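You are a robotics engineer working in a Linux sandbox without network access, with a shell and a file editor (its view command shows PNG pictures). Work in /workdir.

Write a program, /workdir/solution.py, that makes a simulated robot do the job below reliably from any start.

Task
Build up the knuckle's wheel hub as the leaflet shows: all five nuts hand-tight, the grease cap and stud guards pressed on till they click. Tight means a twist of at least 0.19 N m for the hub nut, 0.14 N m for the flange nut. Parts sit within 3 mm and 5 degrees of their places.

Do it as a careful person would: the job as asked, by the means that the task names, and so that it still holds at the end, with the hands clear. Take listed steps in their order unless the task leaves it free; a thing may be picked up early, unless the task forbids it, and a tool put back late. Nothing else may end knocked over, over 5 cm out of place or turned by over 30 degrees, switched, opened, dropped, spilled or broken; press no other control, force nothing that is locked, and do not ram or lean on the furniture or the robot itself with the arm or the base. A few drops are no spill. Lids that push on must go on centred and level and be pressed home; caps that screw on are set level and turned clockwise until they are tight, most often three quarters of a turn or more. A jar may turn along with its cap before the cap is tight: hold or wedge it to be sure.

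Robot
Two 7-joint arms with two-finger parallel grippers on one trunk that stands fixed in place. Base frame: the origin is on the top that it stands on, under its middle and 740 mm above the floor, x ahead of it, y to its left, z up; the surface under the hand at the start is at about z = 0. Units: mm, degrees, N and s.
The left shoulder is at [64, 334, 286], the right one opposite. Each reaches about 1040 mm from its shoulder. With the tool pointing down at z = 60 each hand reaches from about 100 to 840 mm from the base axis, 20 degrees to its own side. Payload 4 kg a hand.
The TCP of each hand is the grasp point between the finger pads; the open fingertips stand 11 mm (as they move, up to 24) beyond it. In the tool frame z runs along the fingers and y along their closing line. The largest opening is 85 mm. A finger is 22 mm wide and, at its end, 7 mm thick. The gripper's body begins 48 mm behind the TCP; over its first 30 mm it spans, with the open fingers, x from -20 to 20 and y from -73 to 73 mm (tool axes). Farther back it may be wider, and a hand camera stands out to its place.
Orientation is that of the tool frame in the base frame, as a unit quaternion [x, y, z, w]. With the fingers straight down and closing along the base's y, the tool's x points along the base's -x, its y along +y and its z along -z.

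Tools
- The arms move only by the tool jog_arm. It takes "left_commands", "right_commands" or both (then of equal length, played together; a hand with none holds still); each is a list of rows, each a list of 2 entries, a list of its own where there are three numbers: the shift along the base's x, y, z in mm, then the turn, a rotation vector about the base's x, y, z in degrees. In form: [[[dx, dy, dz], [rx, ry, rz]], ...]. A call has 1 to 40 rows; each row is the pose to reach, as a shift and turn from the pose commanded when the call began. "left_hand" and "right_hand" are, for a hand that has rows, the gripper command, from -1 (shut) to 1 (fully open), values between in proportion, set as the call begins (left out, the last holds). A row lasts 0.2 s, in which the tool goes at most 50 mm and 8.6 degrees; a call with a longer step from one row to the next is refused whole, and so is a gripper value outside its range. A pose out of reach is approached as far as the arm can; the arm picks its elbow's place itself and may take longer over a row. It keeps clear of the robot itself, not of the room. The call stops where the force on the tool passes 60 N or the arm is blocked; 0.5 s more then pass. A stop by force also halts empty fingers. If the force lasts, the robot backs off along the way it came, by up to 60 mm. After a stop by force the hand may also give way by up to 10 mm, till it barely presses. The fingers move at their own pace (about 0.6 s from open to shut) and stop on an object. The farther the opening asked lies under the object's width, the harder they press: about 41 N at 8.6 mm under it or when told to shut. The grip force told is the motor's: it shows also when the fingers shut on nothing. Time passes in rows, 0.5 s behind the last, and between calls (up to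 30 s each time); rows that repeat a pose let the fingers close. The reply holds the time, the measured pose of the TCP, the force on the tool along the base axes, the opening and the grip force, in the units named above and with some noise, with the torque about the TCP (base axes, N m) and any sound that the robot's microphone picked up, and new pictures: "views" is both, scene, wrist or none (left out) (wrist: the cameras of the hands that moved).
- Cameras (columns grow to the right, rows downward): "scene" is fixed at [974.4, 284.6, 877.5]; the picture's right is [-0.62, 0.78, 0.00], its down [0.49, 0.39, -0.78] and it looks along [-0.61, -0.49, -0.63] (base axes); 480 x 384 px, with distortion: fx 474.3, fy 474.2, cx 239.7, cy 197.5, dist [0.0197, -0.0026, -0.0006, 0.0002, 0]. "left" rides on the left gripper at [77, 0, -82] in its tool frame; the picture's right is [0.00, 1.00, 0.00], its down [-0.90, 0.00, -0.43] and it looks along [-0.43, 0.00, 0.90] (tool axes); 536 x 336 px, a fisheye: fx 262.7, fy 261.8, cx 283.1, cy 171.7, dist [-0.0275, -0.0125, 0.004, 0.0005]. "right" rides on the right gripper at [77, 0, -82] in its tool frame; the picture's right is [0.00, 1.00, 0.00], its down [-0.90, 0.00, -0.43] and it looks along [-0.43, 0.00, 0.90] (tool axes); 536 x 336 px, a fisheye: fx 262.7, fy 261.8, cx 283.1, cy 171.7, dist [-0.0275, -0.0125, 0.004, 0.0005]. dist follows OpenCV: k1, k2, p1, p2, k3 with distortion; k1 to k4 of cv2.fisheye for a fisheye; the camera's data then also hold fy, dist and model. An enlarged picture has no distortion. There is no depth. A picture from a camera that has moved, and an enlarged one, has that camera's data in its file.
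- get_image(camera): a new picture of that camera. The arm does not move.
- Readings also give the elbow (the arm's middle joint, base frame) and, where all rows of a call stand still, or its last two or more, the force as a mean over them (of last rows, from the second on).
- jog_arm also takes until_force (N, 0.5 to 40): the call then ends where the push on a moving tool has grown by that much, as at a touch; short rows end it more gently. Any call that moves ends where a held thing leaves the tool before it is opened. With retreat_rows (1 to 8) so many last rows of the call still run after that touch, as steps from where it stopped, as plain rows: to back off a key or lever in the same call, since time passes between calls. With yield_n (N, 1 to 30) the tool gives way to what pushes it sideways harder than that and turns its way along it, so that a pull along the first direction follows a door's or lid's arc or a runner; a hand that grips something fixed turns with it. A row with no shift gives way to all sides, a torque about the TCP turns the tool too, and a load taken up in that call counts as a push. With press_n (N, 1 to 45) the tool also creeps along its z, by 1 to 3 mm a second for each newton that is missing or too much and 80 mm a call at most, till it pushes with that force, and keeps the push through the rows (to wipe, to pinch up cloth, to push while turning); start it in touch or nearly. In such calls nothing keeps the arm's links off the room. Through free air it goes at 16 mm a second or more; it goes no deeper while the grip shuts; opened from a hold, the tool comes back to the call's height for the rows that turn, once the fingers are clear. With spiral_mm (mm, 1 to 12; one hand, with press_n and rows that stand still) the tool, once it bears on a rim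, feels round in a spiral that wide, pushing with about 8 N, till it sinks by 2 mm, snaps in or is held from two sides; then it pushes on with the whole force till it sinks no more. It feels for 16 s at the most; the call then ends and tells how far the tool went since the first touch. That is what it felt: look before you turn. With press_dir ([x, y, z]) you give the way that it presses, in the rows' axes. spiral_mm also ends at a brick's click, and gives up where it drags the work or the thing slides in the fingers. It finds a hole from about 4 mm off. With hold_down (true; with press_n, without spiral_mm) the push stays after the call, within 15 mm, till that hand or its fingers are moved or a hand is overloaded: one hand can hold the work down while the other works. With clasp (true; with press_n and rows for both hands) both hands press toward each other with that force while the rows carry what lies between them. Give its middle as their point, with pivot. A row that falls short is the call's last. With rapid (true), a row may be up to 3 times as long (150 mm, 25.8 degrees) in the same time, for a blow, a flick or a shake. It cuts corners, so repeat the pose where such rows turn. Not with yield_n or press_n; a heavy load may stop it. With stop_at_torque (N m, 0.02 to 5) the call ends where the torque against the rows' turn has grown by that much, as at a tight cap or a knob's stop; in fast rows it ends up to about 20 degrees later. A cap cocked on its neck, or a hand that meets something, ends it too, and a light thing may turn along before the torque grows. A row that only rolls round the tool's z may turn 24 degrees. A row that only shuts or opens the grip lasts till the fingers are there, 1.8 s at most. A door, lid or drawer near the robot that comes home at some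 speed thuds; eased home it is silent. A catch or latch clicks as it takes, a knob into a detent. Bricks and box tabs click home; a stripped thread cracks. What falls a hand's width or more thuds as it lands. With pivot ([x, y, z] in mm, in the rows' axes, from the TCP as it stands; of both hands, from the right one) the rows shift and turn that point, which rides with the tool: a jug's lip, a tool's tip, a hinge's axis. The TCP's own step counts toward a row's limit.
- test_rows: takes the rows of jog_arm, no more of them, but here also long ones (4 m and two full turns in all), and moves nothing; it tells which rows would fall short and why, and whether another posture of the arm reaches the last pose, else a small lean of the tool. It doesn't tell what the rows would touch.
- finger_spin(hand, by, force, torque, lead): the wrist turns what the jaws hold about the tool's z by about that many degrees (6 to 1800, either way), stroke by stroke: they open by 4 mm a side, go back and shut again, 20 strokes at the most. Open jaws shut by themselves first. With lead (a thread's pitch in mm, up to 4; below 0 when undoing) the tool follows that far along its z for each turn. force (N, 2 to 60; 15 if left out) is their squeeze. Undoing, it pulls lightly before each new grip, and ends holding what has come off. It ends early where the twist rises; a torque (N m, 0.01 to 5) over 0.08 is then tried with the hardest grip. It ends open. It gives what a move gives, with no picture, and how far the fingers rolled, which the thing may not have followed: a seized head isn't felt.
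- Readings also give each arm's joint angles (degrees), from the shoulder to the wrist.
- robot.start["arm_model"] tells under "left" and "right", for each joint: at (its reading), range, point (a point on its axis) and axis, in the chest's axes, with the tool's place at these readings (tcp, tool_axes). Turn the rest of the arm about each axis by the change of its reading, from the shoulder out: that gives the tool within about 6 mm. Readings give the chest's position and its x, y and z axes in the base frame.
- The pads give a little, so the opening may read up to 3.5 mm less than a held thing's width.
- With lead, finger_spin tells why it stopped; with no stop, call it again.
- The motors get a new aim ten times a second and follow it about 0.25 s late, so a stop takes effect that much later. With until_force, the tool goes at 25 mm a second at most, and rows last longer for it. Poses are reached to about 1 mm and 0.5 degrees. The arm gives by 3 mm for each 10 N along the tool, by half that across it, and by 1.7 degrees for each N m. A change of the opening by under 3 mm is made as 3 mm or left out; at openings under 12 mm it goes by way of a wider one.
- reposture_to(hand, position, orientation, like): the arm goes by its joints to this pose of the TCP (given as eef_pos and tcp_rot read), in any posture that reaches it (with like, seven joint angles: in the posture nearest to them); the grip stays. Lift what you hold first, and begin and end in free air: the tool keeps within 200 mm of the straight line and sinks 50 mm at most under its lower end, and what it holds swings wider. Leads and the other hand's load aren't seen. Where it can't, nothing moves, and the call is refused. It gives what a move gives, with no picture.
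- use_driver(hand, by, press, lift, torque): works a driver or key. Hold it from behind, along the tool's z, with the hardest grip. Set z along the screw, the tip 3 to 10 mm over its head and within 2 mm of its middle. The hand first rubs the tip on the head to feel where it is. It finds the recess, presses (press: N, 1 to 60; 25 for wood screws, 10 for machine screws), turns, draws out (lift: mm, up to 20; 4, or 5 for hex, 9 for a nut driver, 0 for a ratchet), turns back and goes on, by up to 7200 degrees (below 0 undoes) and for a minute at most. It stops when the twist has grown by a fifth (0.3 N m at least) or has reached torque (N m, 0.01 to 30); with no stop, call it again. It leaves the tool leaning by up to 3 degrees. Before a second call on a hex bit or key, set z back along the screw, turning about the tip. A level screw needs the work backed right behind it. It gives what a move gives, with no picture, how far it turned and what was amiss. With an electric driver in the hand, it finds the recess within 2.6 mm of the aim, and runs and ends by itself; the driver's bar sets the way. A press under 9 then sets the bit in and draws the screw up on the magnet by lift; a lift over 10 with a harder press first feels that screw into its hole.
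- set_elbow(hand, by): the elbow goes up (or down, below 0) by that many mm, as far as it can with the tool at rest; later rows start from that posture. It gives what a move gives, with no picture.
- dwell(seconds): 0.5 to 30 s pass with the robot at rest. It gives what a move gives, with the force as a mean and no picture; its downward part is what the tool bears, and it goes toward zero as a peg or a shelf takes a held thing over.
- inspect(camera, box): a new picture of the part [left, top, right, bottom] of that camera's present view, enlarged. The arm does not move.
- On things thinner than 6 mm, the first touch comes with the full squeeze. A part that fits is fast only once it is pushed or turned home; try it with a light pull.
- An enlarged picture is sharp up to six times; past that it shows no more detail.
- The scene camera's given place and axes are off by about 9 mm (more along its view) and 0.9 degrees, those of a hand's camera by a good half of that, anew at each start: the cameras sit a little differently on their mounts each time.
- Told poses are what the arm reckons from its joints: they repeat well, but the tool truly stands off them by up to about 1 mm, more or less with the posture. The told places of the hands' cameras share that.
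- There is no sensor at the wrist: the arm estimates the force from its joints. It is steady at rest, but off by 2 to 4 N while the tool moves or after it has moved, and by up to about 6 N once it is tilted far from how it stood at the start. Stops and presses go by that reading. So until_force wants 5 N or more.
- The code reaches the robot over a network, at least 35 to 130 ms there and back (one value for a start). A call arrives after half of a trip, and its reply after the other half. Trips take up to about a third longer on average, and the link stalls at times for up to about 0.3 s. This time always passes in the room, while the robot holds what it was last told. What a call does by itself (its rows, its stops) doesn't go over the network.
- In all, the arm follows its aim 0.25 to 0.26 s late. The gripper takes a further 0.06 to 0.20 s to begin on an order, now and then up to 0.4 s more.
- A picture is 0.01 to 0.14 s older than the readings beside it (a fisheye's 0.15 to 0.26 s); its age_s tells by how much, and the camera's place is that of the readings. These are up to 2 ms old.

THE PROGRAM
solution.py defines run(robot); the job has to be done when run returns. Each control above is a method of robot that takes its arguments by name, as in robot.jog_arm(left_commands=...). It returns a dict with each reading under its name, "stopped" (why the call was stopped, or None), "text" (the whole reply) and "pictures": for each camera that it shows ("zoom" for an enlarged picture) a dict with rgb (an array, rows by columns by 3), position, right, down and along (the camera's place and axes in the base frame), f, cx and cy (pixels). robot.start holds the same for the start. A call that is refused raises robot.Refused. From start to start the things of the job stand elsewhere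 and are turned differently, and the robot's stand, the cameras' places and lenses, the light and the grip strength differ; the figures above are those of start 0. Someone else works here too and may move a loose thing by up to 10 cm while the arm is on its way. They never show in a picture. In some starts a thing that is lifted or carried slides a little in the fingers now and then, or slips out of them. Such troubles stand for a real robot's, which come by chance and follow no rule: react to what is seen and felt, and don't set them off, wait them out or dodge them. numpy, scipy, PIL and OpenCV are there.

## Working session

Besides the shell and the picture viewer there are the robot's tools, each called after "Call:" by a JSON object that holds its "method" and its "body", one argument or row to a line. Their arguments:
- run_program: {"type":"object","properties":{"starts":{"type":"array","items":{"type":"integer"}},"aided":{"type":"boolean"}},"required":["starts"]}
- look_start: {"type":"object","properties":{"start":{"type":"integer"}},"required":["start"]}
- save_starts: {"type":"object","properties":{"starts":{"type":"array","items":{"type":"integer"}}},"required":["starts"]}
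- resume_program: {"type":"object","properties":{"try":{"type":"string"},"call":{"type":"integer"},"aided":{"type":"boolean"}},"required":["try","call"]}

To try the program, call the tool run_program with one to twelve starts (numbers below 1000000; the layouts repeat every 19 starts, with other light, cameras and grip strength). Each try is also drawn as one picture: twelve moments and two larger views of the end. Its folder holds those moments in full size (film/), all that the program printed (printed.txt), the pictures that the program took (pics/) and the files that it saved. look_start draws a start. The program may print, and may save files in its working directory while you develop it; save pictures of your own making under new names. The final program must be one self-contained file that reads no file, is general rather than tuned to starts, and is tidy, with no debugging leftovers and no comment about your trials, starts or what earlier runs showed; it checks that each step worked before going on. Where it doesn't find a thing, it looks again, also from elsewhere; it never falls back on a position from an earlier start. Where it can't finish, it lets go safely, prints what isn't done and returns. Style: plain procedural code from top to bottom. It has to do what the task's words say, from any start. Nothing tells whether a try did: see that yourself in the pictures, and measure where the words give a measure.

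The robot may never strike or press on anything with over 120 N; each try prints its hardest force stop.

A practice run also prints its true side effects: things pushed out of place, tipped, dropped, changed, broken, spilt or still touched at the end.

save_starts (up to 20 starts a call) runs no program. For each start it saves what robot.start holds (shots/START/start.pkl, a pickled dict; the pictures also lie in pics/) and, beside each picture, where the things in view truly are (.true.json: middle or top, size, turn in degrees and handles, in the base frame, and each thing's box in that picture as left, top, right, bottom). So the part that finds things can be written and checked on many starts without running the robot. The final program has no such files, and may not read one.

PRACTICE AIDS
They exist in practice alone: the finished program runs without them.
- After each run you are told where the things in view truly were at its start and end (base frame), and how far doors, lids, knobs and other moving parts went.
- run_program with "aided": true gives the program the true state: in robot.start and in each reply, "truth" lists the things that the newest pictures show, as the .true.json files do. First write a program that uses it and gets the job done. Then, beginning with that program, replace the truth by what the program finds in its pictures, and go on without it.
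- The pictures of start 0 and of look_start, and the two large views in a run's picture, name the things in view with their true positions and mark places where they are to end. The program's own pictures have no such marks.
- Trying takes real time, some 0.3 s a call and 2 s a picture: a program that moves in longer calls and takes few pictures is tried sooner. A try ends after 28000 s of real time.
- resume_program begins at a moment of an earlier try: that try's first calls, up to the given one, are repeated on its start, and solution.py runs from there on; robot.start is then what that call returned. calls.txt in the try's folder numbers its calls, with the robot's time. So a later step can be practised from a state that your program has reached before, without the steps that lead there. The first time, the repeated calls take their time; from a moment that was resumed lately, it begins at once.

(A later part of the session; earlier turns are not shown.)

```bash
cd /workdir; cat src/07_models* src/10_motion*
```

```text
# ---------------------------------------------------------------- the things of the job

def eared(radius, ears, ear_radius, root, low, high):
    """A round flange with tapering ears."""
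    return [rod(radius, low, high)] + [
        prism([*circle(ear_radius, 20, at), *circle(root, 2, first=heading(at) + 90)], low, high) for at in ears]


def hexagon(across_flats, low, high, at=(0, 0), first=0.0):
    return prism(circle(across_flats / np.sqrt(3), 6, at, first), low, high)


def mirrored(corners, low, high):
    return prism(corners + [(-x, y) for x, y in corners], low, high)


def bolted(half_x, half_y):
    """The foot plate of a fixture with its two bolts."""
    return [block(-half_x, half_x, -half_y, half_y, 0, 4)] + [rod(5.4, 4, 8, (0, s * (half_y - 7.6))) for s in (1, -1)]


STUDS = four(36, 43)
WHEEL_STUDS = four(34.6, 34.6)
EARS = [(90, 66), (90, -62)]

# A part's frame has z along its axis, pointing up once it is fitted. "rests" are the tilts at which it can lie
# on the bench; "period" is the turn after which it looks the same (0 for round parts).
SHAPES = {
    'bush': make_shape(
        [lathe([(4.6, 0), (5.6, 1), (5.6, 20), (10, 20), (10, 29.2), (9.2, 30)])], [rod(3.2, 0, 30)],
        colour='gold', rests=(0, 78, 90, 180), period=0),
    'sensor': make_shape(
        [lathe([(3.7, 0), (3.7, 14), (8, 14), (8, 26.4), (6, 28), (6, 38)])], [rod(3.8, 30, 38)],
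        colour='blue', bare=14, rests=(0, 90, 180), period=0),
    'shield': make_shape(
        [rod(68, 0, 2), prism([(0, 0), *circle(99.2, 33, first=50, span=160)], 0, 16)],
        [rod(39, 0, 2), rod(96.8, 2, 16)] + [rod(5.7, 0, 2, at[::-1]) for at in STUDS], 2.5,
        colour='grey', rests=(0,), period=360),
    'bearing': make_shape(
        [lathe([(31, 0), (31, 25.3), (26, 25.3), (26, 43), (25.2, 44), (21.7, 44), (21.7, 47.2), (21.1, 48)])]
        + eared(39, [at[::-1] for at in STUDS], 12, 24, 25.3, 30.6),
        [rod(18.5, 0, 48)] + [rod(5.7, 25.3, 30.6, at[::-1]) for at in STUDS], 2.0,
        colour='grey', rests=(0, 180), period=180),
    'flange nut': make_shape(
        [lathe([(10.5, 0), (10.5, 0.5), (8.4, 2.4)]), hexagon(16.6, 1.5, 13, first=30)], [rod(6, 0, 13)],
        colour='grey', rests=(0, 90, 180), period=60),
    'seal': make_shape([rod(28.5, 0, 8)], [rod(22, 0, 8)], 2.0, colour='red', rests=(0,), period=0),
    'hub': make_shape(
        [lathe([(18, 0), (18, 48), (23, 48), (23, 61.7), (22.2, 62.5), (19, 62.5), (19, 66)])]
        + eared(30.1, WHEEL_STUDS, 10.4, 19.8, 48, 54.4) + [lathe([(6, 54), (6, 74.4), (4.6, 76.2)], at) for at in WHEEL_STUDS],
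        [rod(11.5, 0, 64.3), rod(17.2, 64.3, 66)], 2.0, colour='grey', rests=(0, 57, 180), period=90),
    'washer': make_shape([rod(16, 0, 3)], [rod(8.5, 0, 3)], 1.5, colour='bright', rests=(0,), period=0),
    'hub nut': make_shape([hexagon(24, 0, 13, first=30)], [rod(8.6, 0, 13)], colour='gold', rests=(0, 90), period=60),
    'cap': make_shape(
        [lathe([(21.6, 0), (21.6, 21), (20, 24)])], [rod(19.6, 0, 20)], 1.5, colour='grey', rests=(0, 90, 180), period=0),
    'guard': make_shape(
        [lathe([(8.6, 0), (8.6, 23), (8, 25)])], [rod(6, 0, 22)], colour='yellow', rests=(0, 90, 180), period=0),
    'hub holder': make_shape(
        [block(-28, 28, -28, 28, 4, 28)] + bolted(28, 44), [rod(19.3, 4, 28)], 2.0,
        colour='grey', rests=(0,), period=180, level=4.0),
    'rack': make_shape(
        [block(-13, 13, -60, 60, 4, 27)] + bolted(13, 76), [rod(5.5, 7, 27, (0, y)) for y in (-42, 0, 42)], 2.0,
        colour='grey', rests=(0,), period=180),
    'washer rest': make_shape(
        [block(-15, 15, -7, 7, 4, 12)] + bolted(17.5, 24), [], 1.5,
        colour='grey', rests=(0,), period=180, level=12.0),
}
NUTS = ('flange nut', 'hub nut')
FIXTURES = ('hub holder', 'rack', 'washer rest')

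SPINDLE = make_shape([lathe([(11, 232), (11, 271), (8, 275.8), (8, 290.3), (6.6, 292)])]
                     + [lathe([(5, 232), (5, 250.2), (3.6, 252)], at) for at in STUDS])
PLATE = make_shape([block(-190, 68, -139, 126, 0, 10)], spacing=3.0)
KNUCKLE = make_shape(
    [rod(7, 10, 16, (x, y)) for x in (-178, 57) for y in (-126, 113)]
    + [rod(25, 10, 150), rod(15, 10, 165, (25, -115)), block(-58, 58, 68, 110, 10, 42), rod(60, 226, 229),
       mirrored([(14, 129), (30, 122), (42, 95), (42, 55)], 40, 80), mirrored([(30, 120), (47, 106), (52, 30)], 80, 104),
       mirrored([(42, 113), (55, 95), (56, 20)], 104, 135), mirrored([(48, 105), (57, 90), (60, 0)], 135, 170),
       prism([(-56, 94), (56, 94), (80, 50), (80, -60), (55, -80), (-66, -80), (-75, -20)], 150, 224),
       prism([(-149, -62), (-149, -100), (-60, -85), (-60, 5)], 150, 195),
       prism([(-112, -48), (-100, -74), (-60, -80), (-60, 0)], 195, 214),
       prism([(-40, -85), (55, -75), (50, -143), (5, -143)], 160, 216)]
    + [rod(16, 186, 224, at) for at in EARS], spacing=3.0)
TRUNK = make_shape(
    [rod(54, 0, 85), block(-110, 76, -37, 37, 80, 108), rod(25, 100, 800, (8, 0))]
    + [lathe([(48, 0), (48, 150), (72, 210), (72, 340)], at[:2]) for at in SHOULDER.values()], spacing=4.0)
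IDLE_ARM = make_shape([rod(70, 55, 300)], spacing=12.0)

# How a part is held: the height of the fingertips on it from above, the height at which it is held from the side,
# its width, and the places (x, y, turn of the hand).
ALL_ROUND = [(0, 0, yaw) for yaw in range(0, 360, 15)]
GRIPS = {
    'bush': (21, 27, 20, ALL_ROUND),
    'sensor': (14.5, 22, 16, ALL_ROUND),
    'shield': (3.5, 11, 3, [(*at, heading(at) + side) for at in circle(98, 7, first=85, span=90) for side in (90, -90)]),
    'bearing': (32, 39, 52, ALL_ROUND),
    'flange nut': (2.5, 9, 19, ALL_ROUND),
    'seal': (1.0, 5, 57, ALL_ROUND),
    'hub': (55.5, 30, 46, ALL_ROUND),
    'washer': (-1, 0, 32, ALL_ROUND),
    'hub nut': (2, 9, 26, ALL_ROUND),
    'cap': (3, 14, 43, ALL_ROUND),
    'guard': (3, 15, 17, ALL_ROUND),
}
BENCH = np.array([[-50.0, -990.0], [512.0, 390.0]])


def tip_reach(width):
    """How far the fingertips stand beyond the TCP at this opening."""
    return 24.2 - 0.94 * (57.15 - np.sqrt(57.15 ** 2 - (width / 2 - 4.9) ** 2))


def gripper_boxes(width):
    """The hand as boxes in the tool frame: low and high corners."""
    half, tip = width / 2, tip_reach(width)
    finger = [(11, half, half + 7, tip - 38, tip), (11, half, half + 13.5, tip - 46, tip - 6),
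              (15, half - 1, half + 26, tip - 50, tip - 39), (16, half - 1, min(half + 43, 74), tip - 66, tip - 45),
              (20, half - 1, min(half + 58, 74), -80, tip - 64)]
    boxes = [[(-x, min(s * a, s * b), low), (x, max(s * a, s * b), high)] for x, a, b, low, high in finger for s in (1, -1)]
    return np.array(boxes + [[(-20, -45, -102), (20, 45, -48)], [(-56, -20, -125), (-20, 20, -84)],
                             [(30, -24, -130), (101, 24, -84)], [(30, -48, -180), (82, 48, -148)]])



# ---------------------------------------------------------------- moving the working arm

def act(control, **arguments):
    reply = getattr(world['robot'], control)(**arguments)
    readings.update(reply)
    if re.search('heard:.*(snap|click)', reply['text']):
        world['clicked'] = True
    return reply


def reading(name):
    return readings[world['hand'] + '_' + name]


def tool():
    return frame(reading('eef_pos'), Rot.from_quat(reading('tcp_rot')).as_matrix())


def shoulder():
    return SHOULDER[world['hand']]


def wrist_of(pose):
    return pose[:3, 3] - WRIST_TO_TCP * pose[:3, 2]


def joints_for(pose):
    """Joint angles with the elbow up, and the least room to a joint limit in degrees."""
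    side = INWARD[world['hand']]
    reach = wrist_of(pose) - shoulder()
    length, swing = np.linalg.norm(reach), heading(reach)
    if not 200 < length < UPPER_ARM + FOREARM - 12:
        return None, -90.0
    lift = np.degrees(np.arccos((UPPER_ARM ** 2 + length ** 2 - FOREARM ** 2) / (2 * UPPER_ARM * length)))
    bend = np.degrees(np.arccos((length ** 2 - UPPER_ARM ** 2 - FOREARM ** 2) / (2 * UPPER_ARM * FOREARM)))
    pitch = angle_between(Z, reach) - lift
    rest = (turn(Z, swing) @ turn(Y, pitch + bend)).T @ pose[:3, :3] @ turn(Z, 180)
    twist = wrapped(heading(rest[:, 2]), 180.0)
    rest = turn(Z, -twist) @ rest
    nod = np.degrees(np.arctan2(rest[0, 2], rest[2, 2]))
    roll = heading((turn(Y, -nod) @ rest)[:, 0])
    angles = np.array([side * swing, pitch, 0, bend, -side * twist, nod, -side * roll])
    return angles, min(np.min(JOINT_LIMITS - np.abs(angles)), nod - 12)


def arm_terms(pose):
    """A pose as the arm sees it: swing, reach and height of the wrist, lean and roll of the tool."""
    reach = wrist_of(pose) - shoulder()
    swing = heading(reach)
    axes = turn(Z, -swing) @ pose[:3, :3]
    lean = tipping(-Z, axes[:, 2])
    return np.array([swing, np.hypot(*reach[:2]), reach[2], *Rot.from_matrix(lean).as_rotvec()[:2],
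                     heading((lean.T @ axes)[:, 0])])


def pose_from(terms):
    axes = turn(Z, terms[0]) @ Rot.from_rotvec([terms[3], terms[4], 0]).as_matrix() @ facing_down(terms[5])
    wrist = shoulder() + turn(Z, terms[0]) @ [terms[1], 0, terms[2]]
    return frame(wrist + WRIST_TO_TCP * axes[:, 2], axes)


def perch(pose):
    """The upright pose above everything from which the tool comes down to this one."""
    swing, reach, _, _, _, roll = arm_terms(pose)
    side = INWARD[world['hand']]
    return pose_from([side * min(side * swing, 66), np.clip(reach, 250, 470), PERCH_HEIGHT, 0, 0, np.clip(roll, -160, 160)])


def parking():
    return pose_from([-55 * INWARD[world['hand']], 265, PERCH_HEIGHT, 0, 0, 0])


def line(start, end, step=40.0):
    """Poses along the straight way from start to end."""
    distance, angle = gap(start, end)
    count = int(max(1, np.ceil(distance / step), np.ceil(angle / 7)))
    spin = Rot.from_matrix(end[:3, :3] @ start[:3, :3].T).as_rotvec()
    return [frame(start[:3, 3] + (end[:3, 3] - start[:3, 3]) * k / count,
                  Rot.from_rotvec(spin * k / count).as_matrix() @ start[:3, :3]) for k in range(1, count + 1)]


def arc(start, end, step=40.0, straight=False):
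    """Poses round the shoulder, or straight, from start to end; the last joint never passes its limit."""
    a, b = arm_terms(start), arm_terms(end)
    count = len(line(start, end, step))
    while True:
        poses = [start] + [pose_from(a + (b - a) * k / count) for k in range(1, count + 1)]
        if straight:
            poses = [frame(at, pose[:3, :3]) for at, pose in zip(np.linspace(start[:3, 3], end[:3, 3], count + 1), poses)]
        excess = (np.array([gap(p, q) for p, q in zip(poses, poses[1:])]) / [1.1 * step, 7.7]).max()
        if excess <= 1:
            return poses[1:]
        count = int(np.ceil(count * excess))


def rows_for(start, poses):
    return [[(pose[:3, 3] - start[:3, 3]).tolist(),
             Rot.from_matrix(pose[:3, :3] @ start[:3, :3].T).as_rotvec(degrees=True).tolist()] for pose in poses]


def follow(poses, width=None, **options):
    """Takes the tool through the poses, with the jaws at that width. Gives why it stopped, or None."""
    if width is not None:
        options[world['hand'] + '_hand'] = float(np.clip(width / 42.5 - 1, -1, 1))
    start = tool()
    poses = line(start, poses[0]) + list(poses[1:])
    for first in range(0, len(poses), 40):
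        part = poses[first:first + 40]
        if act('jog_arm', **{world['hand'] + '_commands': rows_for(start, part)}, **options)['stopped']:
            break
        start = part[-1]
    return readings['stopped']


def arrive(poses, width=None, within=1.5):
    """Follows a way through free air, and makes sure that the tool got to its end."""
    stopped = follow(poses, width)
    for _ in range(2):
        distance, angle = gap(tool(), poses[-1])
        if stopped or distance > 25 or max(distance, 2 * angle) < within:
            break
        stopped = follow(poses[-1:] * 2)
    if stopped or gap(tool(), poses[-1])[0] > 6:
        raise RuntimeError(stopped or 'the hand fell short of its aim')


def set_jaws(width):
    follow([tool()], width)


def reposture(pose):
    act('reposture_to', hand=world['hand'], position=pose[:3, 3].tolist(),
        orientation=Rot.from_matrix(pose[:3, :3]).as_quat().tolist(), like=joints_for(pose)[0].tolist())


def ahead(way, pose):
    """The rest of a way, from its pose nearest to this one."""
    return way[int(np.argmin([sum(gap(pose, other)) for other in way])):]


def index_at(way, distance):
    """The first pose of a way that lies so far from its low end."""
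    return next(k for k, pose in enumerate(way) if gap(pose, way[0])[0] > distance)


def leave():
    """Goes back up the way by which the tool came down. A way runs from its low end to a perch."""
    rest = ahead(world['way'], tool())[1:] if world['way'] else []
    if rest:
        arrive(rest, within=5)


def swing_to(pose):
    """Goes to another perch. Long swings go by the joints, which keeps the elbow up."""
    leave()
    start, end = arm_terms(tool()), arm_terms(pose)
    count = int(abs(end[0] - start[0]) / 65) + 1
    if abs(end[0] - start[0]) > 25 or abs(reading('joint angles')[2]) > 12:
        for k in range(1, count + 1):
            reposture(pose_from(start + (end - start) * k / count))
    if max(gap(tool(), pose)) > 3:
        arrive(arc(tool(), pose), within=5)


def change_hand(hand):
    """Parks the working arm, and goes on with this one."""
    if hand != world['hand']:
        swing_to(parking())
        world['hand'] = hand
        world['way'] = []


def enter(way, end=0, width=None, within=1.5):
    """Comes down a way as far as its pose with that index."""
    swing_to(way[-1])
    world['way'] = way
    arrive(way[end:][::-1], width, within)


def visit(pose):
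    """Goes to a pose high over the bench."""
    enter([pose] + arc(pose, perch(pose)), within=5)
```

```bash
cd /workdir; cat src/20_camera* src/30_knuckle* src/35_finding*
```

```text
# ---------------------------------------------------------------- the hand's camera

def project(view, points):
    local = (points - view['pose'][:3, 3]) @ view['pose'][:3, :3]
    return view['centre'] + view['f'] * local[..., :2] / np.maximum(local[..., 2:], 1.0)


def outline_mask(view, point_sets, grow=2):
    mask = np.zeros(view['rgb'].shape[:2], np.uint8)
    for points in point_sets:
        pixels = (8 * np.clip(project(view, points), -3000, 3000)).round().astype(np.int32)
        cv2.fillConvexPoly(mask, cv2.convexHull(pixels), 1, shift=3)
    return cv2.dilate(mask, np.ones((2 * grow + 1,) * 2)) > 0


def shape_mask(view, shape, pose, grow=2):
    return outline_mask(view, [placed(pose, corners) for corners in shape['lumps']], grow)


def aim_view(view):
    """Sets the camera's pose from the mount, and masks the fingers."""
    view['pose'] = view['tool'] @ world['mount']
    corners = [[(x, y, z) for x in box[:, 0] for y in box[:, 1] for z in box[:, 2]]
               for box in gripper_boxes(view['opening'])[:11]]
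    view['fingers'] = outline_mask(view, [placed(view['tool'], box) for box in corners])


def make_view(picture, pose, width):
    tone = np.log(picture['rgb'].astype(np.float32) + 16)
    view = dict(rgb=picture['rgb'], tone=cv2.GaussianBlur(tone, (0, 0), 0.9), f=picture['f'],
                centre=np.array([picture['cx'], picture['cy']]), tool=pose, opening=width)
    aim_view(view)
    return view


def lookup(image, pixels, outside):
    column, row = np.round(pixels[..., 0]).astype(int), np.round(pixels[..., 1]).astype(int)
    inside = (column >= 2) & (row >= 2) & (column < image.shape[1] - 2) & (row < image.shape[0] - 2)
    return np.where(inside, image[row * inside, column * inside], outside)


def visible_edges(view, shape, pose, hidden):
    """The edges of a shape that show in a view, in the shape's frame, and their share of all that face it."""
    points, tangents = edges_from(shape, placed(np.linalg.inv(pose), view['pose'][:3, 3]))
    shown = ~lookup(hidden, project(view, placed(pose, points)), True)
    return points[shown], tangents[shown], shown.mean() if len(shown) else 0.0


def edge_pulls(view, pose, points, tangents, reach):
    """For each edge point: how far across the nearest edge of the picture lies (pixels), how much that
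    counts, and how the point's pixel moves with a shift of the point."""
    spots = placed(pose, points)
    pixels = project(view, spots)
    slopes = np.stack([(project(view, spots + 0.01 * axis) - pixels) / 0.01 for axis in (X, Y, Z)], 2)
    along = np.einsum('nij,nj->ni', slopes, tangents @ pose[:3, :3].T)
    normal = along[:, ::-1] * [1, -1] / np.linalg.norm(along, axis=1)[:, None]
    offsets = np.arange(-reach - 1, reach + 1.01, 0.5)
    probes = (pixels[:, None] + offsets[:, None] * normal[:, None]).astype(np.float32)
    sideways = (1.5 * normal[:, None, ::-1] * [1, -1]).astype(np.float32)
    tones = sum(cv2.remap(view['tone'], probes + k * sideways, None, cv2.INTER_LINEAR, borderMode=cv2.BORDER_REPLICATE)
                for k in (-1, 0, 1)) / 3
    steep = np.linalg.norm(tones[:, 2:] - tones[:, :-2], axis=2)
    before, here, after = steep[:, :-2], steep[:, 1:-1], steep[:, 2:]
    offsets = offsets[2:-2]
    merit = ((here >= before) & (here > after)) * np.minimum(here / 0.06, 1) * np.exp(-(offsets / reach) ** 2)
    best, rows = merit.argmax(1), np.arange(len(spots))
    before, here, after = before[rows, best], here[rows, best], after[rows, best]
    fine = np.clip((before - after) / (2 * (before - 2 * here + after) - 1e-9), -1, 1)
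    weight = (merit[rows, best] > 0) * np.clip((here - 0.015) / 0.05, 0, 1)
    return offsets[best] + 0.5 * fine, weight, np.einsum('ni,nij->nj', normal, slopes)


def nudged(pose, step, centre):
    """The pose after a small shift and a small turn (radians) about a centre."""
    spin = Rot.from_rotvec(step[3:]).as_matrix()
    return frame(centre + step[:3] + spin @ (pose[:3, 3] - centre), spin @ pose[:3, :3])


def fit(view, shape, pose, play, hidden, reach=2.5, axes=np.eye(3)):
    """Moves a shape onto its edges in the view. Play is how far it may be off, along and about the axes
    (mm, degrees); reach is how far edges are sought (mm). Gives the pose and the share of edges that agree."""
    scale = view['f'] / np.linalg.norm(placed(pose, shape['middle']) - view['pose'][:3, 3])
    freedom = np.kron(np.eye(2), axes) * np.r_[play[:3], np.radians(play[3:])]
    moved = np.zeros(6)
    for turn_count, pixels in enumerate(np.geomspace(max(reach * scale, 2.0), 1.5, 8)):
        if turn_count % 3 == 0:
            points, tangents, _ = visible_edges(view, shape, pose, hidden)
        if len(points) < 12:
            return pose, 0.0
        centre = placed(pose, shape['middle'])
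        pull, weight, slope = edge_pulls(view, pose, points, tangents, np.ceil(2 * pixels) / 2)
        rows = np.c_[slope, np.cross(placed(pose, points) - centre, slope)] @ freedom
        step = np.zeros(6)
        for _ in range(4):
            trust = 0.15 * weight / (1 + ((pull - rows @ step) / (0.4 * pixels)) ** 2)
            step = np.linalg.solve(rows.T @ (rows * trust[:, None]) + np.eye(6), rows.T @ (trust * pull) - moved)
        moved += step
        pose = nudged(pose, freedom @ step, centre)
    return pose, float(np.mean(weight * np.exp(-0.5 * (pull - rows @ step) ** 2)))


def grain(view):
    """The direction of the picture's edges as a double angle, as long as the edge is strong (1 at most)."""
    if 'grain' not in view:
        dx, dy = (cv2.Sobel(view['tone'], cv2.CV_32F, *order, scale=1 / 8) for order in ((1, 0), (0, 1)))
        energy = cv2.GaussianBlur(np.dstack([(dx * dx - dy * dy).sum(2), (2 * dx * dy).sum(2)]), (0, 0), 0.8)
        size = np.linalg.norm(energy, axis=2) + 1e-9
        view['grain'] = (energy[..., 0] + 1j * energy[..., 1]) / size * np.clip((np.sqrt(size) - 0.01) / 0.04, 0, 1)
    return view['grain']


def sweep(view, shape, pose, shifts, hidden, spins=((0, 0, 0),), keep=20):
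    """Tries a pose at many shifts and small turns (rotation vectors); gives the best poses and their scores."""
    centre, middle = shifts.mean(0), placed(pose, shape['middle'])
    points, tangents = edges_from(shape, placed(np.linalg.inv(shifted(pose, centre)), view['pose'][:3, 3]))
    chosen = np.random.default_rng(0).permutation(len(points))[:144]
    spins = np.radians(spins)
    turns = Rot.from_rotvec(spins).as_matrix().transpose(0, 2, 1)
    points = middle + (placed(pose, points[chosen]) - middle) @ turns
    along = project(view, points + centre + tangents[chosen] @ pose[:3, :3].T @ turns) - project(view, points + centre)
    wanted = -np.exp(-2j * np.arctan2(along[..., 1], along[..., 0]))
    field = np.where(hidden, np.nan, grain(view))
    spin, shift = np.divmod(np.arange(len(spins) * len(shifts)), len(shifts))
    total = np.zeros(len(spin))
    for first in range(0, len(chosen), 16):
        found = lookup(field, project(view, points[spin, first:first + 16] + shifts[shift, None]), np.nan)
        agree = np.maximum((found * wanted[spin, first:first + 16]).real, 0) ** 2 / (np.abs(found) + 1e-6)
        total += np.nan_to_num(agree, nan=0.25).sum(1)
        best = np.argsort(-total)[:max(keep, len(total) // 3)]
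        spin, shift, total = spin[best], shift[best], total[best]
    return ([nudged(pose, np.r_[shifts[j], spins[i]], middle) for i, j in zip(spin[:keep], shift[:keep])],
            total[:keep] / len(chosen))


def grid(centre, half, step):
    span = np.arange(-(half // step), half // step + 1) * step
    return np.stack(np.meshgrid(centre[0] + span, centre[1] + span, [0.0]), -1).reshape(-1, 3)


def camera_pose(aim, distance, axes, ray=(-0.3, 0.0, 0.954)):
    """The tool's pose from which the camera sees a point at that distance, along that ray of the tool."""
    return frame(aim - axes @ (world['mount'][:3, 3] + distance * np.array(ray)), axes)


def box_round(points, pose, least=30):
    """The part of the fisheye picture that holds the points."""
    lens = world['lens']
    local = placed(np.linalg.inv(pose @ world['mount']), points)
    off = np.hypot(local[:, 0], local[:, 1]) + 1e-9
    angle = np.arctan2(off, local[:, 2])
    bent = angle * np.polyval([*lens['dist'][::-1], 1], angle ** 2)
    pixels = [lens['cx'], lens['cy']] + local[:, :2] * (bent / off)[:, None] * [lens['f'], lens['fy']]
    size = np.array(lens['rgb'].shape[1::-1])
    low, high = np.clip(pixels.min(0), 0, size), np.clip(pixels.max(0), 0, size)
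    half = np.maximum((high - low) / 2, least)
    centre = np.clip((low + high) / 2, half, size - half)
    return [int(v) for v in (*(centre - half), *(centre + half))]


def look(points=None, box=None):
    """An enlarged picture of the right hand's camera that holds the points."""
    reply = act('inspect', camera='right', box=box or box_round(np.asarray(points), tool()))
    return make_view(reply['pictures']['zoom'], tool(), reading('opening'))


# ---------------------------------------------------------------- finding the knuckle, and the camera's true mount

# The hand's turn and lean, the camera's distance, and the ray of the tool along which the spindle shows.
KNUCKLE_VIEWS = [(-100, 0, 190, (-0.3, 0, 0.954)), (-30, 0, 260, (0, 0.45, 0.893)), (0, 0, 190, (-0.33, 0, 0.944)),
                 (0, 0, 260, (0, -0.45, 0.893)), (60, 20, 200, (-0.3, 0, 0.954)), (140, 0, 190, (-0.3, 0, 0.954))]


def spot_knuckle(view):
    """The pose of the knuckle by its spindle and studs, or None."""
    camera = view['pose']
    below = camera[:3, 3] + camera[:3, :3] @ [*((268 - view['centre']) / view['f']), 1] * (camera[2, 3] - 260)
    guesses = []
    for yaw in range(-12, 13, 3):
        poses, scores = sweep(view, SPINDLE, upright(0, 0, 0, yaw), grid(below, 130, 1.2), view['fingers'])
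        guesses += [(scores[k], poses[k]) for k in (0, 5)]
    fits = [fit(view, SPINDLE, pose, [4, 4, 6, 1, 1, 2], view['fingers'])
            for _, pose in sorted(guesses, key=lambda guess: -guess[0])[:5]]
    pose, agreement = max(fits, key=lambda result: result[1])
    return pose if agreement > 0.4 else None


def solve_mount(sightings, knuckle):
    """The camera's mount and the knuckle's pose that explain all sightings (tool pose, knuckle in the camera)."""
    def guess(x):
        return (world['mount'] @ frame(x[:3], Rot.from_rotvec(x[3:6], degrees=True).as_matrix()),
                upright(knuckle[0, 3] + x[6], knuckle[1, 3] + x[7], x[8], heading(knuckle[:3, 0]) + x[9]))

    def misses(x):
        mount, pose = guess(x)
        errors = [np.linalg.inv(pose) @ hand @ mount @ seen for hand, seen in sightings]
        return np.concatenate([np.r_[(placed(e, 260 * Z) - 260 * Z) / [0.4, 0.4, 0.6],
                                     Rot.from_matrix(e[:3, :3]).as_rotvec(degrees=True) / [0.2, 0.2, 0.1]]
                               for e in errors] + [x / [6, 6, 6, 1, 1, 1, 20, 20, 0.3, 3]])

    return guess(least_squares(misses, np.zeros(10), loss='soft_l1').x)


def find_knuckle():
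    """Finds the knuckle, and from several views of its spindle the camera's true mount."""
    for x, y in ((310, -255), (310, -410), (310, -100), (430, -300), (310, -560)):
        visit(frame([x, y, 470], facing_down(0)))
        first = look(box=[153, 0, 413, 215])
        knuckle = spot_knuckle(first)
        if knuckle is not None:
            break
    else:
        raise RuntimeError('the knuckle is not to be seen')
    sightings = [(first['tool'], np.linalg.inv(first['pose']) @ knuckle)]
    for yaw, lean, distance, ray in KNUCKLE_VIEWS:
        pose = camera_pose(placed(knuckle, 260 * Z), distance, facing_down(yaw, lean), ray)
        arrive(arc(tool(), pose) + [pose] * 2, within=5)
        view = look(placed(knuckle, SPINDLE['hull'] * [1.25, 1.25, 1]))
        seen = sweep(view, SPINDLE, knuckle, grid([0, 0], 16, 0.6), view['fingers'])[0][0]
        for reach in (3, 1):
            seen, agreement = fit(view, SPINDLE, seen, [4, 4, 6, 1, 1, 1], view['fingers'], reach)
        if agreement > 0.3:
            sightings.append((view['tool'], np.linalg.inv(view['pose']) @ seen))
            world['mount'], knuckle = solve_mount(sightings, knuckle)
    if len(sightings) < 4:
        raise RuntimeError('the spindle does not show clearly enough')
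    world['knuckle'] = knuckle
    return first


# ---------------------------------------------------------------- finding the loose things

LARGE = ('shield', 'bearing', 'hub')
SEARCHES = [('grey', LARGE), ('grey', ('cap', 'flange nut') + FIXTURES), ('bright', ('washer',)),
            ('gold', ('bush', 'hub nut', 'guard')), ('red', ('seal',)), ('blue', ('sensor',))]


def bench_under(view, pixels):
    """Where the rays through the pixels meet the bench."""
    camera = view['pose']
    rays = np.concatenate([(pixels - view['centre']) / view['f'], np.ones_like(pixels[..., :1])], -1) @ camera[:3, :3].T
    return camera[:2, 3] + rays[..., :2] * camera[2, 3] / np.maximum(-rays[..., 2:], 0.3)


def pixels_of(view):
    rows, columns = view['rgb'].shape[:2]
    return np.stack(np.meshgrid(np.arange(columns), np.arange(rows)), -1).astype(float)


def hues(view):
    """Redness, yellowness and brightness of each pixel."""
    return view['tone'] @ np.array([[1, 0, 1 / 3], [-1, 1, 1 / 3], [0, -1, 1 / 3]], np.float32)


def blocked(view):
    """The pixels in which the bench is out of sight for good."""
    spots = bench_under(view, pixels_of(view))
    beyond = ((spots < BENCH[0]) | (spots > BENCH[1])).any(2)
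    bodies = [(KNUCKLE, world['knuckle']), (SPINDLE, world['knuckle']), (TRUNK, np.eye(4))]
    bodies += [(SHAPES[part['kind']], part['pose']) for part in fitted]
    return np.any([beyond, view['fingers']] + [shape_mask(view, *body) for body in bodies], 0)


def learn_wood(view):
    """Takes the bench's colour as the measure for all other colours."""
    world['wood'] = np.median(hues(view)[~blocked(view) & ~shape_mask(view, PLATE, world['knuckle'])], 0)


def colours(view):
    if 'colours' not in view:
        red, yellow, bright = (hues(view) - world['wood']).transpose(2, 0, 1)
        grey = (yellow < -0.09) & (yellow > -0.45) & (red > -0.3)
        view['colours'] = {'grey': grey, 'bright': grey & (bright > -0.22),
                           'gold': (yellow > 0.13) & (red < 0.35), 'yellow': yellow > 0.4,
                           'red': (red > 0.2) & (yellow < 0.2), 'blue': yellow < -0.42}
    return view['colours']


def resting_axes(shape, tilt):
    """The ways in which a thing can lie at a tilt, in steps fine enough for matching its outline."""
    period = shape['period'] if tilt % 180 == 0 else 360
    count = max(1, round(period / np.clip(700 / shape['size'].max(), 6, 20)))
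    return [turn(Z, yaw) @ turn(Y, tilt) for yaw in np.linspace(0, period, count, False)]


def laid(shape, axes, spot, level):
    """The pose of a thing that rests at that level with its middle over the spot."""
    return frame([*(spot - (axes @ shape['middle'])[:2]), level - (shape['hull'] @ axes[2]).min()], axes)


def stencil(shape, pose, eye, cell):
    """The thing's outline as the eye sees it on the bench, weighted against a band round it, and its corner."""
    points = placed(pose, shape['painted'])
    flat = eye[:2] + (points[:, :2] - eye[:2]) * eye[2] / (eye[2] - points[:, 2:])
    corner = flat.min(0) - 2 * cell
    cells = np.round((flat - corner) / cell).astype(int)
    inner = np.zeros(cells.max(0) + 3, np.uint8)
    inner[cells[:, 0], cells[:, 1]] = 1
    inner = cv2.morphologyEx(inner, cv2.MORPH_CLOSE, np.ones((3, 3)))
    band = cv2.dilate(inner, np.ones((5, 5))) - inner
    return (inner / inner.sum() - band / band.sum()).astype(np.float32), corner


def likeness(view, shape, axes, spot, level, signs, cell, half):
    """The pose within half of the spot whose outline best matches the signed colour mask, and how well (up to 1)."""
    eye = view['pose'][:3, 3]
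    pose = laid(shape, axes, spot, level)
    weights, corner = stencil(shape, pose, eye, cell)
    count = int(half / cell)
    low = corner - count * cell
    to_view = np.array([[view['f'], 0, view['centre'][0]], [0, view['f'], view['centre'][1]], [0, 0, 1]]) @ view['pose'][:3, :3].T
    patch = cv2.warpPerspective(signs, to_view @ np.c_[cell * Y, cell * X, [*low, 0] - eye],
                                (weights.shape[1] + 2 * count, weights.shape[0] + 2 * count), flags=cv2.WARP_INVERSE_MAP | 1)
    scores = cv2.matchTemplate(patch, weights, cv2.TM_CCORR)
    best = np.array(np.unravel_index(scores.argmax(), scores.shape))
    shrink = 1 - placed(pose, shape['middle'])[2] / eye[2]
    return shifted(pose, [*((best - count) * cell * shrink), 0]), float(scores.max())


def level_at(spot):
    """The height on which a thing with its middle over the spot rests."""
    for thing in things:
        if 'level' in SHAPES[thing['kind']] and np.linalg.norm(thing['pose'][:2, 3] - spot) < 20:
            return SHAPES[thing['kind']]['level']
    return 10.0 * solid_at(PLATE, placed(np.linalg.inv(world['knuckle']), [[*spot, 5]]))[0]


def outline_match(view, shape, pose, hidden):
    """How well the thing's colour fills its outline and ends there, up to 1."""
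    scale = view['f'] / np.linalg.norm(placed(pose, shape['middle']) - view['pose'][:3, 3])
    lumps = [placed(pose, lump) for lump in shape['lumps'] if lump[:, 2].max() > shape.get('bare', 0)]
    band = outline_mask(view, lumps, int(1 + 2.5 * scale)) & ~outline_mask(view, lumps, 1) & ~hidden
    colour = colours(view)[shape['colour']]
    filled = lookup(np.where(hidden, np.nan, colour), project(view, placed(pose, shape['painted'])), np.nan)
    return np.nansum(filled) / (np.isfinite(filled).sum() + 1) - (colour & band).sum() / (band.sum() + 1)


def share_in_sight(view, shape, pose, hidden):
    return 1 - lookup(hidden, project(view, placed(pose, shape['filling'][::5])), True).mean()


def snapped(view, shape, pose, hidden):
    """The pose nearby, shifted and turned a little, at which the edges of a large thing agree best."""
    side = np.cross(Z, pose[:3, 2])
    tilts = (-10, -5, 0, 5, 10) if np.linalg.norm(side) > 0.2 else (0,)
    spins = [yaw * Z + 0.8 * tilt * side + roll * pose[:3, 2] for yaw in (-8, -4, 0, 4, 8) for tilt in tilts for roll in tilts]
    return sweep(view, shape, pose, grid([0, 0], 10, 1.25), hidden, spins)[0][0]


def examine(view, kind, pose, hidden):
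    """Fits a resting thing to the view. Its score is about 1.6 where it is right and under 1.25 where it is wrong."""
    shape = SHAPES[kind]
    tipped = 10 < angle_between(pose[:3, 2], Z) < 170
    pose, agreement = fit(view, shape, pose, [4, 4, 4, 8, 8, 10] if tipped else [4, 4, 2, 0.3, 0.3, 10], hidden, 3.0)
    shown = share_in_sight(view, shape, pose, hidden)
    distance = np.linalg.norm(placed(pose, shape['middle']) - view['pose'][:3, 3])
    outline = outline_match(view, shape, pose, hidden)
    return dict(kind=kind, pose=pose, score=agreement + outline - 0.08 * (pose[2, 2] < 0.9), outline=outline,
                shown=shown, sharpness=shown ** 3 / distance)


def guesses_for(view, kind, blob, hidden):
    """The likeliest poses of a thing of that kind in a blob of its colour, one or two for each way to rest."""
    shape, eye = SHAPES[kind], view['pose'][:3, 3]
    spots = bench_under(view, np.argwhere(blob)[:, ::-1].astype(float))
    extent = np.ptp(spots, axis=0).max()
    if extent < 0.6 * shape['size'][:2].max():
        return []
    spot = eye[:2] + ((spots.min(0) + spots.max(0)) / 2 - eye[:2]) * (1 - shape['size'][2] / 2 / eye[2])
    cell = max(1.5, shape['size'].max() / 40)
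    signs = np.where(hidden, 0, (blob & colours(view)[shape['colour']]) - 0.5).astype(np.float32)
    signs = cv2.GaussianBlur(signs, (0, 0), 0.3 * cell * view['f'] / eye[2])
    guesses = []
    for tilt in shape['rests']:
        rough = [likeness(view, shape, axes, spot, 0.0, signs, cell, extent / 2) for axes in resting_axes(shape, tilt)]
        for pose, _ in sorted(rough, key=lambda guess: -guess[1])[:3]:
            middle = placed(pose, shape['middle'])[:2]
            guesses.append(likeness(view, shape, pose[:3, :3], middle, level_at(middle), signs, cell, 10))
    best = max(score for _, score in guesses)
    poses = [pose for pose, score in guesses if score > max(0.38, best - 0.15)]
    return [snapped(view, shape, pose, hidden) for pose in poses] if shape['size'].max() > 80 else poses


def blobs_of(view, colour, hidden):
    mask = cv2.morphologyEx((colours(view)[colour] & ~hidden).astype(np.uint8), cv2.MORPH_OPEN, np.ones((4, 4)))
    count, labels, sizes, _ = cv2.connectedComponentsWithStats(cv2.dilate(mask, np.ones((3, 3))))
    least = 130 * (view['f'] / view['pose'][2, 3]) ** 2
    return [labels == k for k in range(1, count) if sizes[k, cv2.CC_STAT_AREA] > least]


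def explain(view, blob, kinds, hidden, rivals=()):
    """The thing that accounts for most of a blob, or None."""
    found = [examine(view, kind, pose, hidden) for kind in kinds for pose in guesses_for(view, kind, blob, hidden)]
    return max([thing for thing in [*found, *rivals] if thing['score'] > 1.3 and thing['shown'] > 0.6], default=None,
               key=lambda thing: (thing['score'] - 1.2) * thing['shown']
               * np.sqrt(shape_mask(view, SHAPES[thing['kind']], thing['pose']).sum()))


def forget(thing):
    things[:] = [other for other in things if other is not thing]


def top_of(thing):
    return placed(thing['pose'], SHAPES[thing['kind']]['hull'])[:, 2].max()


def overlap(thing, other):
    """The share of a thing that lies inside another one."""
    points = placed(np.linalg.inv(other['pose']) @ thing['pose'], SHAPES[thing['kind']]['filling'][::5])
    return solid_at(SHAPES[other['kind']], points).mean()


def covered(view, kinds):
    """What is out of sight or already accounted for, when things of these kinds are sought."""
    hidden = view['blocked'].copy()
    for thing in things:
        if thing['kind'] in LARGE + kinds or not (kinds == LARGE or thing['kind'] in FIXTURES):
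            hidden |= shape_mask(view, SHAPES[thing['kind']], thing['pose'])
    return hidden


def check_known(view):
    """Drops the things that are no longer where they were, and looks anew at those that now show more sharply."""
    hidden = view['blocked']
    for thing in sorted(things, key=top_of, reverse=True):
        shape = SHAPES[thing['kind']]
        if share_in_sight(view, shape, thing['pose'], hidden) > 0.75:
            again = examine(view, thing['kind'], thing['pose'], hidden)
            sharper = again['sharpness'] > 1.1 * thing['sharpness']
            if again['score'] < (0.8 if thing['kind'] in FIXTURES else 1.1) and (sharper or again['outline'] < 0.25):
                forget(thing)
                continue
            if sharper or again['score'] > thing['score'] + 0.15:
                kinds = next(kinds for _, kinds in SEARCHES if thing['kind'] in kinds)
                blob = shape_mask(view, shape, again['pose'], 8) & ~hidden
                thing.update(explain(view, blob, kinds, hidden, [again]) or {})
        hidden = hidden | shape_mask(view, SHAPES[thing['kind']], thing['pose'])


def take_stock(view):
    """Brings the list of things up to date with a view."""
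    view['blocked'] = blocked(view)
    check_known(view)
    for colour, kinds in SEARCHES:
        blobs = blobs_of(view, colour, covered(view, kinds))
        while blobs:
            blob = blobs.pop()
            thing = explain(view, blob, kinds, covered(view, kinds))
            if thing and all(overlap(thing, other) < 0.25 or other['score'] < thing['score'] for other in things):
                things[:] = [other for other in things if overlap(other, thing) < 0.25] + [thing]
                blobs += blobs_of(view, colour, covered(view, kinds) | ~blob)
```

```bash
cd /workdir; cat src/40_planning*
```

```text
# ---------------------------------------------------------------- planning grasps and ways

def low_to_high(points):
    return points[np.argsort(points[:, 2])]


def surroundings(skip=None):
    """Points on everything that the arm must keep clear of, from low to high."""
    bodies = [(shape, world['knuckle']) for shape in (KNUCKLE, SPINDLE, PLATE)]
    bodies += [(TRUNK, np.eye(4)), (IDLE_ARM, frame(shoulder() * [1, -1, 1]))]
    bodies += [(SHAPES[thing['kind']], thing['pose']) for thing in things + fitted if thing is not skip]
    points = low_to_high(np.vstack([placed(pose, shape['skin']) for shape, pose in bodies]))
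    tall = points[(points[:, 2] > 150) & (np.hypot(*(points - shoulder())[:, :2].T) > 80)]
    return dict(points=points, tree=cKDTree(points), tall=cKDTree(tall))


def box_corners(pose, boxes):
    return placed(pose, [(x, y, z) for box in boxes for x in box[:, 0] for y in box[:, 1] for z in box[:, 2]])


def hand_room(pose, width, points):
    """The least distance of the hand from the points, less an allowance for all but the fingers; 20 at most."""
    boxes = gripper_boxes(width)
    lows = pose[2, 3] + (boxes * pose[2, :3]).min(1).sum(1)
    allowance = 4.0 * (boxes[:, 1, 2] < -10)
    local = (points[np.searchsorted(points[:, 2], lows.min() - 24):] - pose[:3, 3]) @ pose[:3, :3]
    local = local[(np.abs(local[:, 1]) < 100) & (np.abs(local[:, 0] - 22) < 105) & (local[:, 2] > -WRIST_TO_TCP)]
    room = min(20.0, lows[allowance > 0].min() - 4, np.hypot(*local[local[:, 2] < -95, :2].T).min(initial=99) - 48)
    for (low, high), spare in zip(boxes, allowance):
        near = local[(local[:, 2] > low[2] - 24) & (local[:, 2] < high[2] + 24)]
        outside = np.maximum(np.maximum(low - near, near - high), 0)
        room = min(room, np.sqrt(np.einsum('ij,ij->i', outside, outside).min(initial=999)) - spare)
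    return room


def arm_room(pose, scene, load):
    """The lesser of the room to the joint limits (degrees) and of the arm's links to tall things and the load (mm)."""
    angles, margin = joints_for(pose)
    if margin <= 0:
        return margin
    elbow = shoulder() + UPPER_ARM * turn(Z, INWARD[world['hand']] * angles[0]) @ turn(Y, angles[1]) @ Z
    links = np.vstack([np.linspace(shoulder(), elbow, 14)[3:], np.linspace(elbow, wrist_of(pose), 12)])
    room = min(margin - 3, scene['tall'].query(links, distance_upper_bound=100)[0].min() - 56)
    return room if load is None else min(room, cdist(links, placed(pose, load[::4])).min(initial=200) - 85)


def crowding(room):
    """The cost of passing with so little room."""
    return np.inf if room < 1 else max(0.0, 6 / room - 0.5)


def way_cost(poses, width, scene, load=None, bound=np.inf):
    """The cost of the tightest place on a way. A load is a cloud of points in the tool's frame."""
    cost = 0.0
    for pose in poses[::4] + poses[2::4] + poses[1::2]:
        room = min(arm_room(pose, scene, load), hand_room(pose, width, scene['points']))
        if load is not None:
            room = min(room, scene['tree'].query(placed(pose, load), distance_upper_bound=30)[0].min(initial=30) - 2)
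        cost = max(cost, crowding(room))
        if cost >= bound:
            return np.inf
    return cost


def load_of(kind, held):
    skin = SHAPES[kind]['skin']
    return placed(held, skin[::1 + len(skin) // 500])


def way_out(grasp, kind, held, scene, bound, outlet=None):
    """The best way up from a grasp to its perch, and its cost. Its first three steps lift the part, which comes off
    the knuckle by its outlet; then it may draw back or aside. The open fingers pass the resting part on this way."""
    width, load = GRIPS[kind][2] + 10, load_of(kind, held)
    own = low_to_high(placed(grasp @ held, SHAPES[kind]['skin']))
    back = [-far * grasp[:3, 2] for far in (70, 130)]
    sides = [np.r_[side, up] for far, up in ((50, 25), (110, 25), (30, 150)) for side in circle(far, 8)]
    starts = [(30 * Z if outlet is None else outlet, [np.zeros(3), *back, *sides])]
    if outlet is None and level_at((grasp @ held)[:2, 3]) != SHAPES['hub holder']['level']:
        starts += [(up * Z, back) for up in (12, 3)]
    free = load[scene['tree'].query(placed(grasp, load))[0] > 8] if outlet is None else None
    least = way_cost([grasp], width, scene, bound=bound) if hand_room(grasp, width, own) > 0.3 else np.inf
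    best = None
    for up, escapes in starts if least < bound else ():
        lift = [shifted(grasp, up * k / 3) for k in (1, 2, 3)]
        lifting = max(least, way_cost(lift, width, scene, free, bound))
        for escape in escapes if all(hand_room(pose, width, own) > 0.3 for pose in lift) else ():
            extra = np.linalg.norm(escape) / 300 + max(0, 25 - np.linalg.norm(up)) / 30
            if lifting + extra >= bound:
                continue
            aside = line(lift[-1], shifted(lift[-1], escape), 15)
            rest = aside[-1:] + arc(aside[-1], perch(aside[-1]), 22)
            cost = max(lifting, way_cost(aside[:-1], width, scene, free, bound - extra))
            cost = max(cost, way_cost(rest, width, scene, load, (bound - extra) * np.isfinite(cost))) + extra
            if cost < bound and all(hand_room(pose, width, own) > 0.3 for pose in aside + rest[:4]):
                best, bound = [grasp] + lift + aside[:-1] + rest, cost
    return best, bound


def needs_righting(thing, grasp):
    """The hub is too heavy to be lifted aslant by its top."""
    axis = thing['pose'][:3, 2]
    return thing['kind'] == 'hub' and 'outlet' not in thing and axis[2] < 0.94 and axis @ grasp[:3, 2] < -0.35


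def way_upright(thing, grasp, scene):
    """The poses that roll the tipped hub upright on the rim of its barrel, and the way up from there or None."""
    rim = low_to_high(placed(thing['pose'], np.c_[circle(18, 72), np.zeros(72)]))[0]
    spin = Rot.from_matrix(tipping(thing['pose'][:3, 2], Z)).as_rotvec()
    roll = [frame(rim, Rot.from_rotvec(spin * k / 10).as_matrix()) @ frame(-rim) @ grasp for k in range(1, 11)]
    held, skin = np.linalg.inv(grasp) @ thing['pose'], SHAPES['hub']['skin']
    clear = way_cost(roll[2:], GRIPS['hub'][2], scene, placed(held, skin[skin[:, 2] > 20])) < 3
    return roll, way_out(roll[-1], 'hub', held, scene, 10.0)[0] if clear else None


def grasps_of(thing):
    """Tool poses that hold a thing without touching what it rests on, each with a cost for being awkward."""
    tips, waist, width, places = GRIPS[thing['kind']]
    floor = 1.0 + 10.0 * (level_at(placed(thing['pose'], SHAPES[thing['kind']]['middle'])[:2]) == 10)
    fingers, back = gripper_boxes(width)[:4], frame((11 - tip_reach(width)) * Z)
    grasps = []
    for (x, y, yaw), lean in product(places, range(-180, 180, 5)):
        axes = facing_down(yaw, lean)
        slant = angle_between(thing['pose'][:3, :3] @ axes[:, 2], -Z)
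        incline = abs(thing['pose'][2, :3] @ axes[:, 1])
        if slant > 68 or incline > 0.3:
            continue
        from_above = thing['pose'][2, 2] > 0.35 and abs(lean) < 70
        height = tips + 11 * (abs(axes[2, 2]) + abs(axes[2, 0])) if from_above else waist
        pads = thing['pose'] @ frame([x, y, height], axes)
        rise = max(0.0, floor - box_corners(pads @ back, fingers)[:, 2].min())
        off_centre = abs(wrapped(heading([x, y]) - 130)) / 60 if x or y else 0.0
        off_flats = abs(wrapped(yaw - 30, 60) * (thing['kind'] in NUTS) + wrapped(yaw, 90) * (thing['kind'] == 'hub')) / 30
        cost = slant / 60 + max(0, slant - 50) / 10 + abs(lean) / 25 + 0.3 * (lean != 0) + off_centre + off_flats + 3 * incline
        pads = shifted(pads, rise * Z)
        if rise < 12:
            grasps.append((cost, pads @ back))
        if rise < 12 and thing['kind'] not in LARGE:
            grasps += [(cost + 1.5, shifted(pads, side * pads[:3, 1] + abs(side) * incline * Z) @ back) for side in (3, -3)]
        if rise < 12 and from_above and thing['kind'] not in LARGE:
            up = thing['pose'][:3, 2]
            others = [shifted(pads, side * np.cross(pads[:3, 1], up)) for side in (5, -5)]
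            others += [shifted(pads, 0.7 * (waist - tips) * up)]
            others += [shifted(pads, 3 * up) @ frame(axes=turn(X, cant)) for cant in (12, -12) if width < 25]
            grasps += [(cost + 1.5, other @ back) for other in others]
    return grasps


def shortfall(kind, held):
    """How far above its seat a part must stay for the fingers to keep off what lies round the seat."""
    tips, _, width, _ = GRIPS[kind]
    ledge = 3.4 if kind == 'washer' else tips - 1
    return max(0.0, ledge - box_corners(np.linalg.inv(held), gripper_boxes(width)[:2])[:, 2].min())


def hover_height(seat):
    """How far above its seat a part is clear of the spindle, the stud or the hole that takes it."""
    on_spindle = np.linalg.norm(seat[:2, 3] - world['knuckle'][:2, 3]) < 10
    return 300 - seat[2, 3] if on_spindle else 30.0


def way_in(kind, seat, held, scene, roll=0.0):
    """The best way up from a seat with the part held like this and the wrist near that roll, the seat as turned
    for it, and the cost."""
    width = GRIPS[kind][2] + 8
    options = []
    for spin in range(0, 360, SHAPES[kind]['period'] if kind in LARGE else 15) if held[2, 2] < -0.6 else ():
        turned = seat @ upright(0, 0, 0, spin)
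        low = turned @ upright(0, 0, shortfall(kind, held)) @ np.linalg.inv(held)
        options.append((abs(arm_terms(low)[5] - roll) / 400 + angle_between(low[:3, 2], -Z) / 200, turned, low))
    best, bound = (None, None), 6.0
    for extra, turned, low in sorted(options, key=lambda option: option[0]):
        if extra >= bound:
            break
        rise = line(low, turned @ upright(0, 0, hover_height(seat)) @ np.linalg.inv(held), 15)
        cost = way_cost([low] + rise, width, scene, bound=4 * (bound - extra)) / 4
        rest = arc(rise[-1], perch(rise[-1]), 30)
        cost = extra + max(cost, way_cost(rest, width, scene, load_of(kind, held), (bound - extra) * np.isfinite(cost)))
        if cost < bound:
            best, bound = ([low] + rise + rest, turned), cost
    return *best, bound


def plan_pick(thing, seat, allowed):
    """The best way up from a grasp of a thing, or None. Grasps that also serve for its seat (if any) come first."""
    kind, scene = thing['kind'], surroundings(thing)
    options = [(cost + abs(arm_terms(grasp)[5]) / 1000, grasp) for cost, grasp in grasps_of(thing)]
    best, bound, seat_costs = None, 30.0, {}
    for cost, grasp in sorted(options, key=lambda option: option[0]):
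        if cost + min(seat_costs.values(), default=0) >= bound - 0.05:
            break
        held = np.linalg.inv(grasp) @ thing['pose']
        if joints_for(grasp)[1] < 4 or not allowed(grasp):
            continue
        way, tightness = way_out(grasp, kind, held, scene, bound - cost, thing.get('outlet'))
        if way is None or needs_righting(thing, grasp) and way_upright(thing, grasp, scene)[1] is None:
            continue
        key = tuple(np.round(held[:3, :3] if kind in LARGE else held[:3, 2], 1).ravel())
        if key not in seat_costs:
            seat_costs[key] = 0.0 if seat is None else way_in(kind, seat, held, scene)[2]
        if cost + tightness + seat_costs[key] < bound:
            best, bound = way, cost + tightness + seat_costs[key]
    return best


def plan_set_down(kind, held):
    """The way up from a free spot of the bench where the held part can rest as upright as may be, or None."""
    shape, scene = SHAPES[kind], surroundings()
    spots = np.array([(x, y) for x in range(160, 440, 25) for y in range(-760, 260, 25)], float)
    room = np.minimum(cKDTree(scene['points'][:, :2]).query(spots)[0], BENCH[1, 0] - spots[:, 0])
    merit = np.minimum(room, 70 + shape['size'].max() / 2) - 0.04 * np.linalg.norm(spots - tool()[:2, 3], axis=1)
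    fingers = box_corners(np.linalg.inv(held), gripper_boxes(GRIPS[kind][2] + 10)[:4])
    for tilt, bound in product(sorted({*shape['rests'], *(-tilt for tilt in shape['rests'])}, key=abs), (0.3, 1.5)):
        axes = turn(Y, tilt) @ tipping(FLIP @ held[:3, 2], Z) @ FLIP @ held[:3, :3]
        drop = max(0.0, (shape['hull'] @ axes[2]).min() - (fingers @ axes[2]).min())
        for spot in spots[np.argsort(-merit)[:60:4]] if (axes @ held[2, :3])[2] < -0.55 and drop < 20 else ():
            for yaw in sorted(range(-180, 180, 30), key=lambda yaw: abs(wrapped(yaw - heading(tool()[:3, 0])))):
                rest = laid(shape, turn(Z, yaw) @ axes, spot, drop)
                next_grasp = frame([*spot, 40], facing_down(heading(-rest[:3, 2]), -45 * (0 < abs(tilt) < 180)))
                way = way_cost([next_grasp], 50, scene) < 0.1 and way_out(rest @ np.linalg.inv(held), kind, held, scene, bound)[0]
                if way:
                    return way
    return None


def plan_carry(kind, held, way, goal):
    """A short and low way for the held part: from a pose of the way that it comes up by, over an apex to the goal."""
    scene, load, width = surroundings(), load_of(kind, held), GRIPS[kind][2] + 2
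    options = []
    for k, above, part, turned in product({*range(0, len(way), 3), len(way) - 1}, (10, 30, 60, 110, 200, 330),
                                          (1.0, 0.8, 0.6, 0.4, 0.2, 0.0), (1.0, 0.5, 0.0)):
        over = shifted(goal, above * Z)
        apex = np.r_[way[k][:2, 3] + part * (over[:2, 3] - way[k][:2, 3]), max(over[2, 3], way[k][2, 3])]
        corners = np.array([way[0][:3, 3], way[k][:3, 3], apex, over[:3, 3], goal[:3, 3]])
        heights = (corners[1:, 2] + corners[:-1, 2]) / 2 + 2 * np.maximum(corners[1:, 0] - 430, 0)
        if apex[2] < 480:
            options.append((np.linalg.norm(np.diff(corners, axis=0), axis=1) @ heights - turned, k, apex, over, turned))
    for _, k, apex, over, turned in sorted(options, key=lambda option: option[0]):
        apex = frame(apex, pose_from((1 - turned) * arm_terms(way[k]) + turned * arm_terms(over))[:3, :3])
        if way_cost([apex, over, way[k]], width, scene, load, 0.3) < 0.3:
            route = arc(way[k], apex, 25, straight=True) + arc(apex, over, 25, straight=True)
            if way_cost(route, width, scene, load, 0.3) < 0.3:
                return way[:k + 1] + route + line(over, goal, 25)
    return way + arc(way[-1], perch(goal)) + arc(perch(goal), goal)
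```

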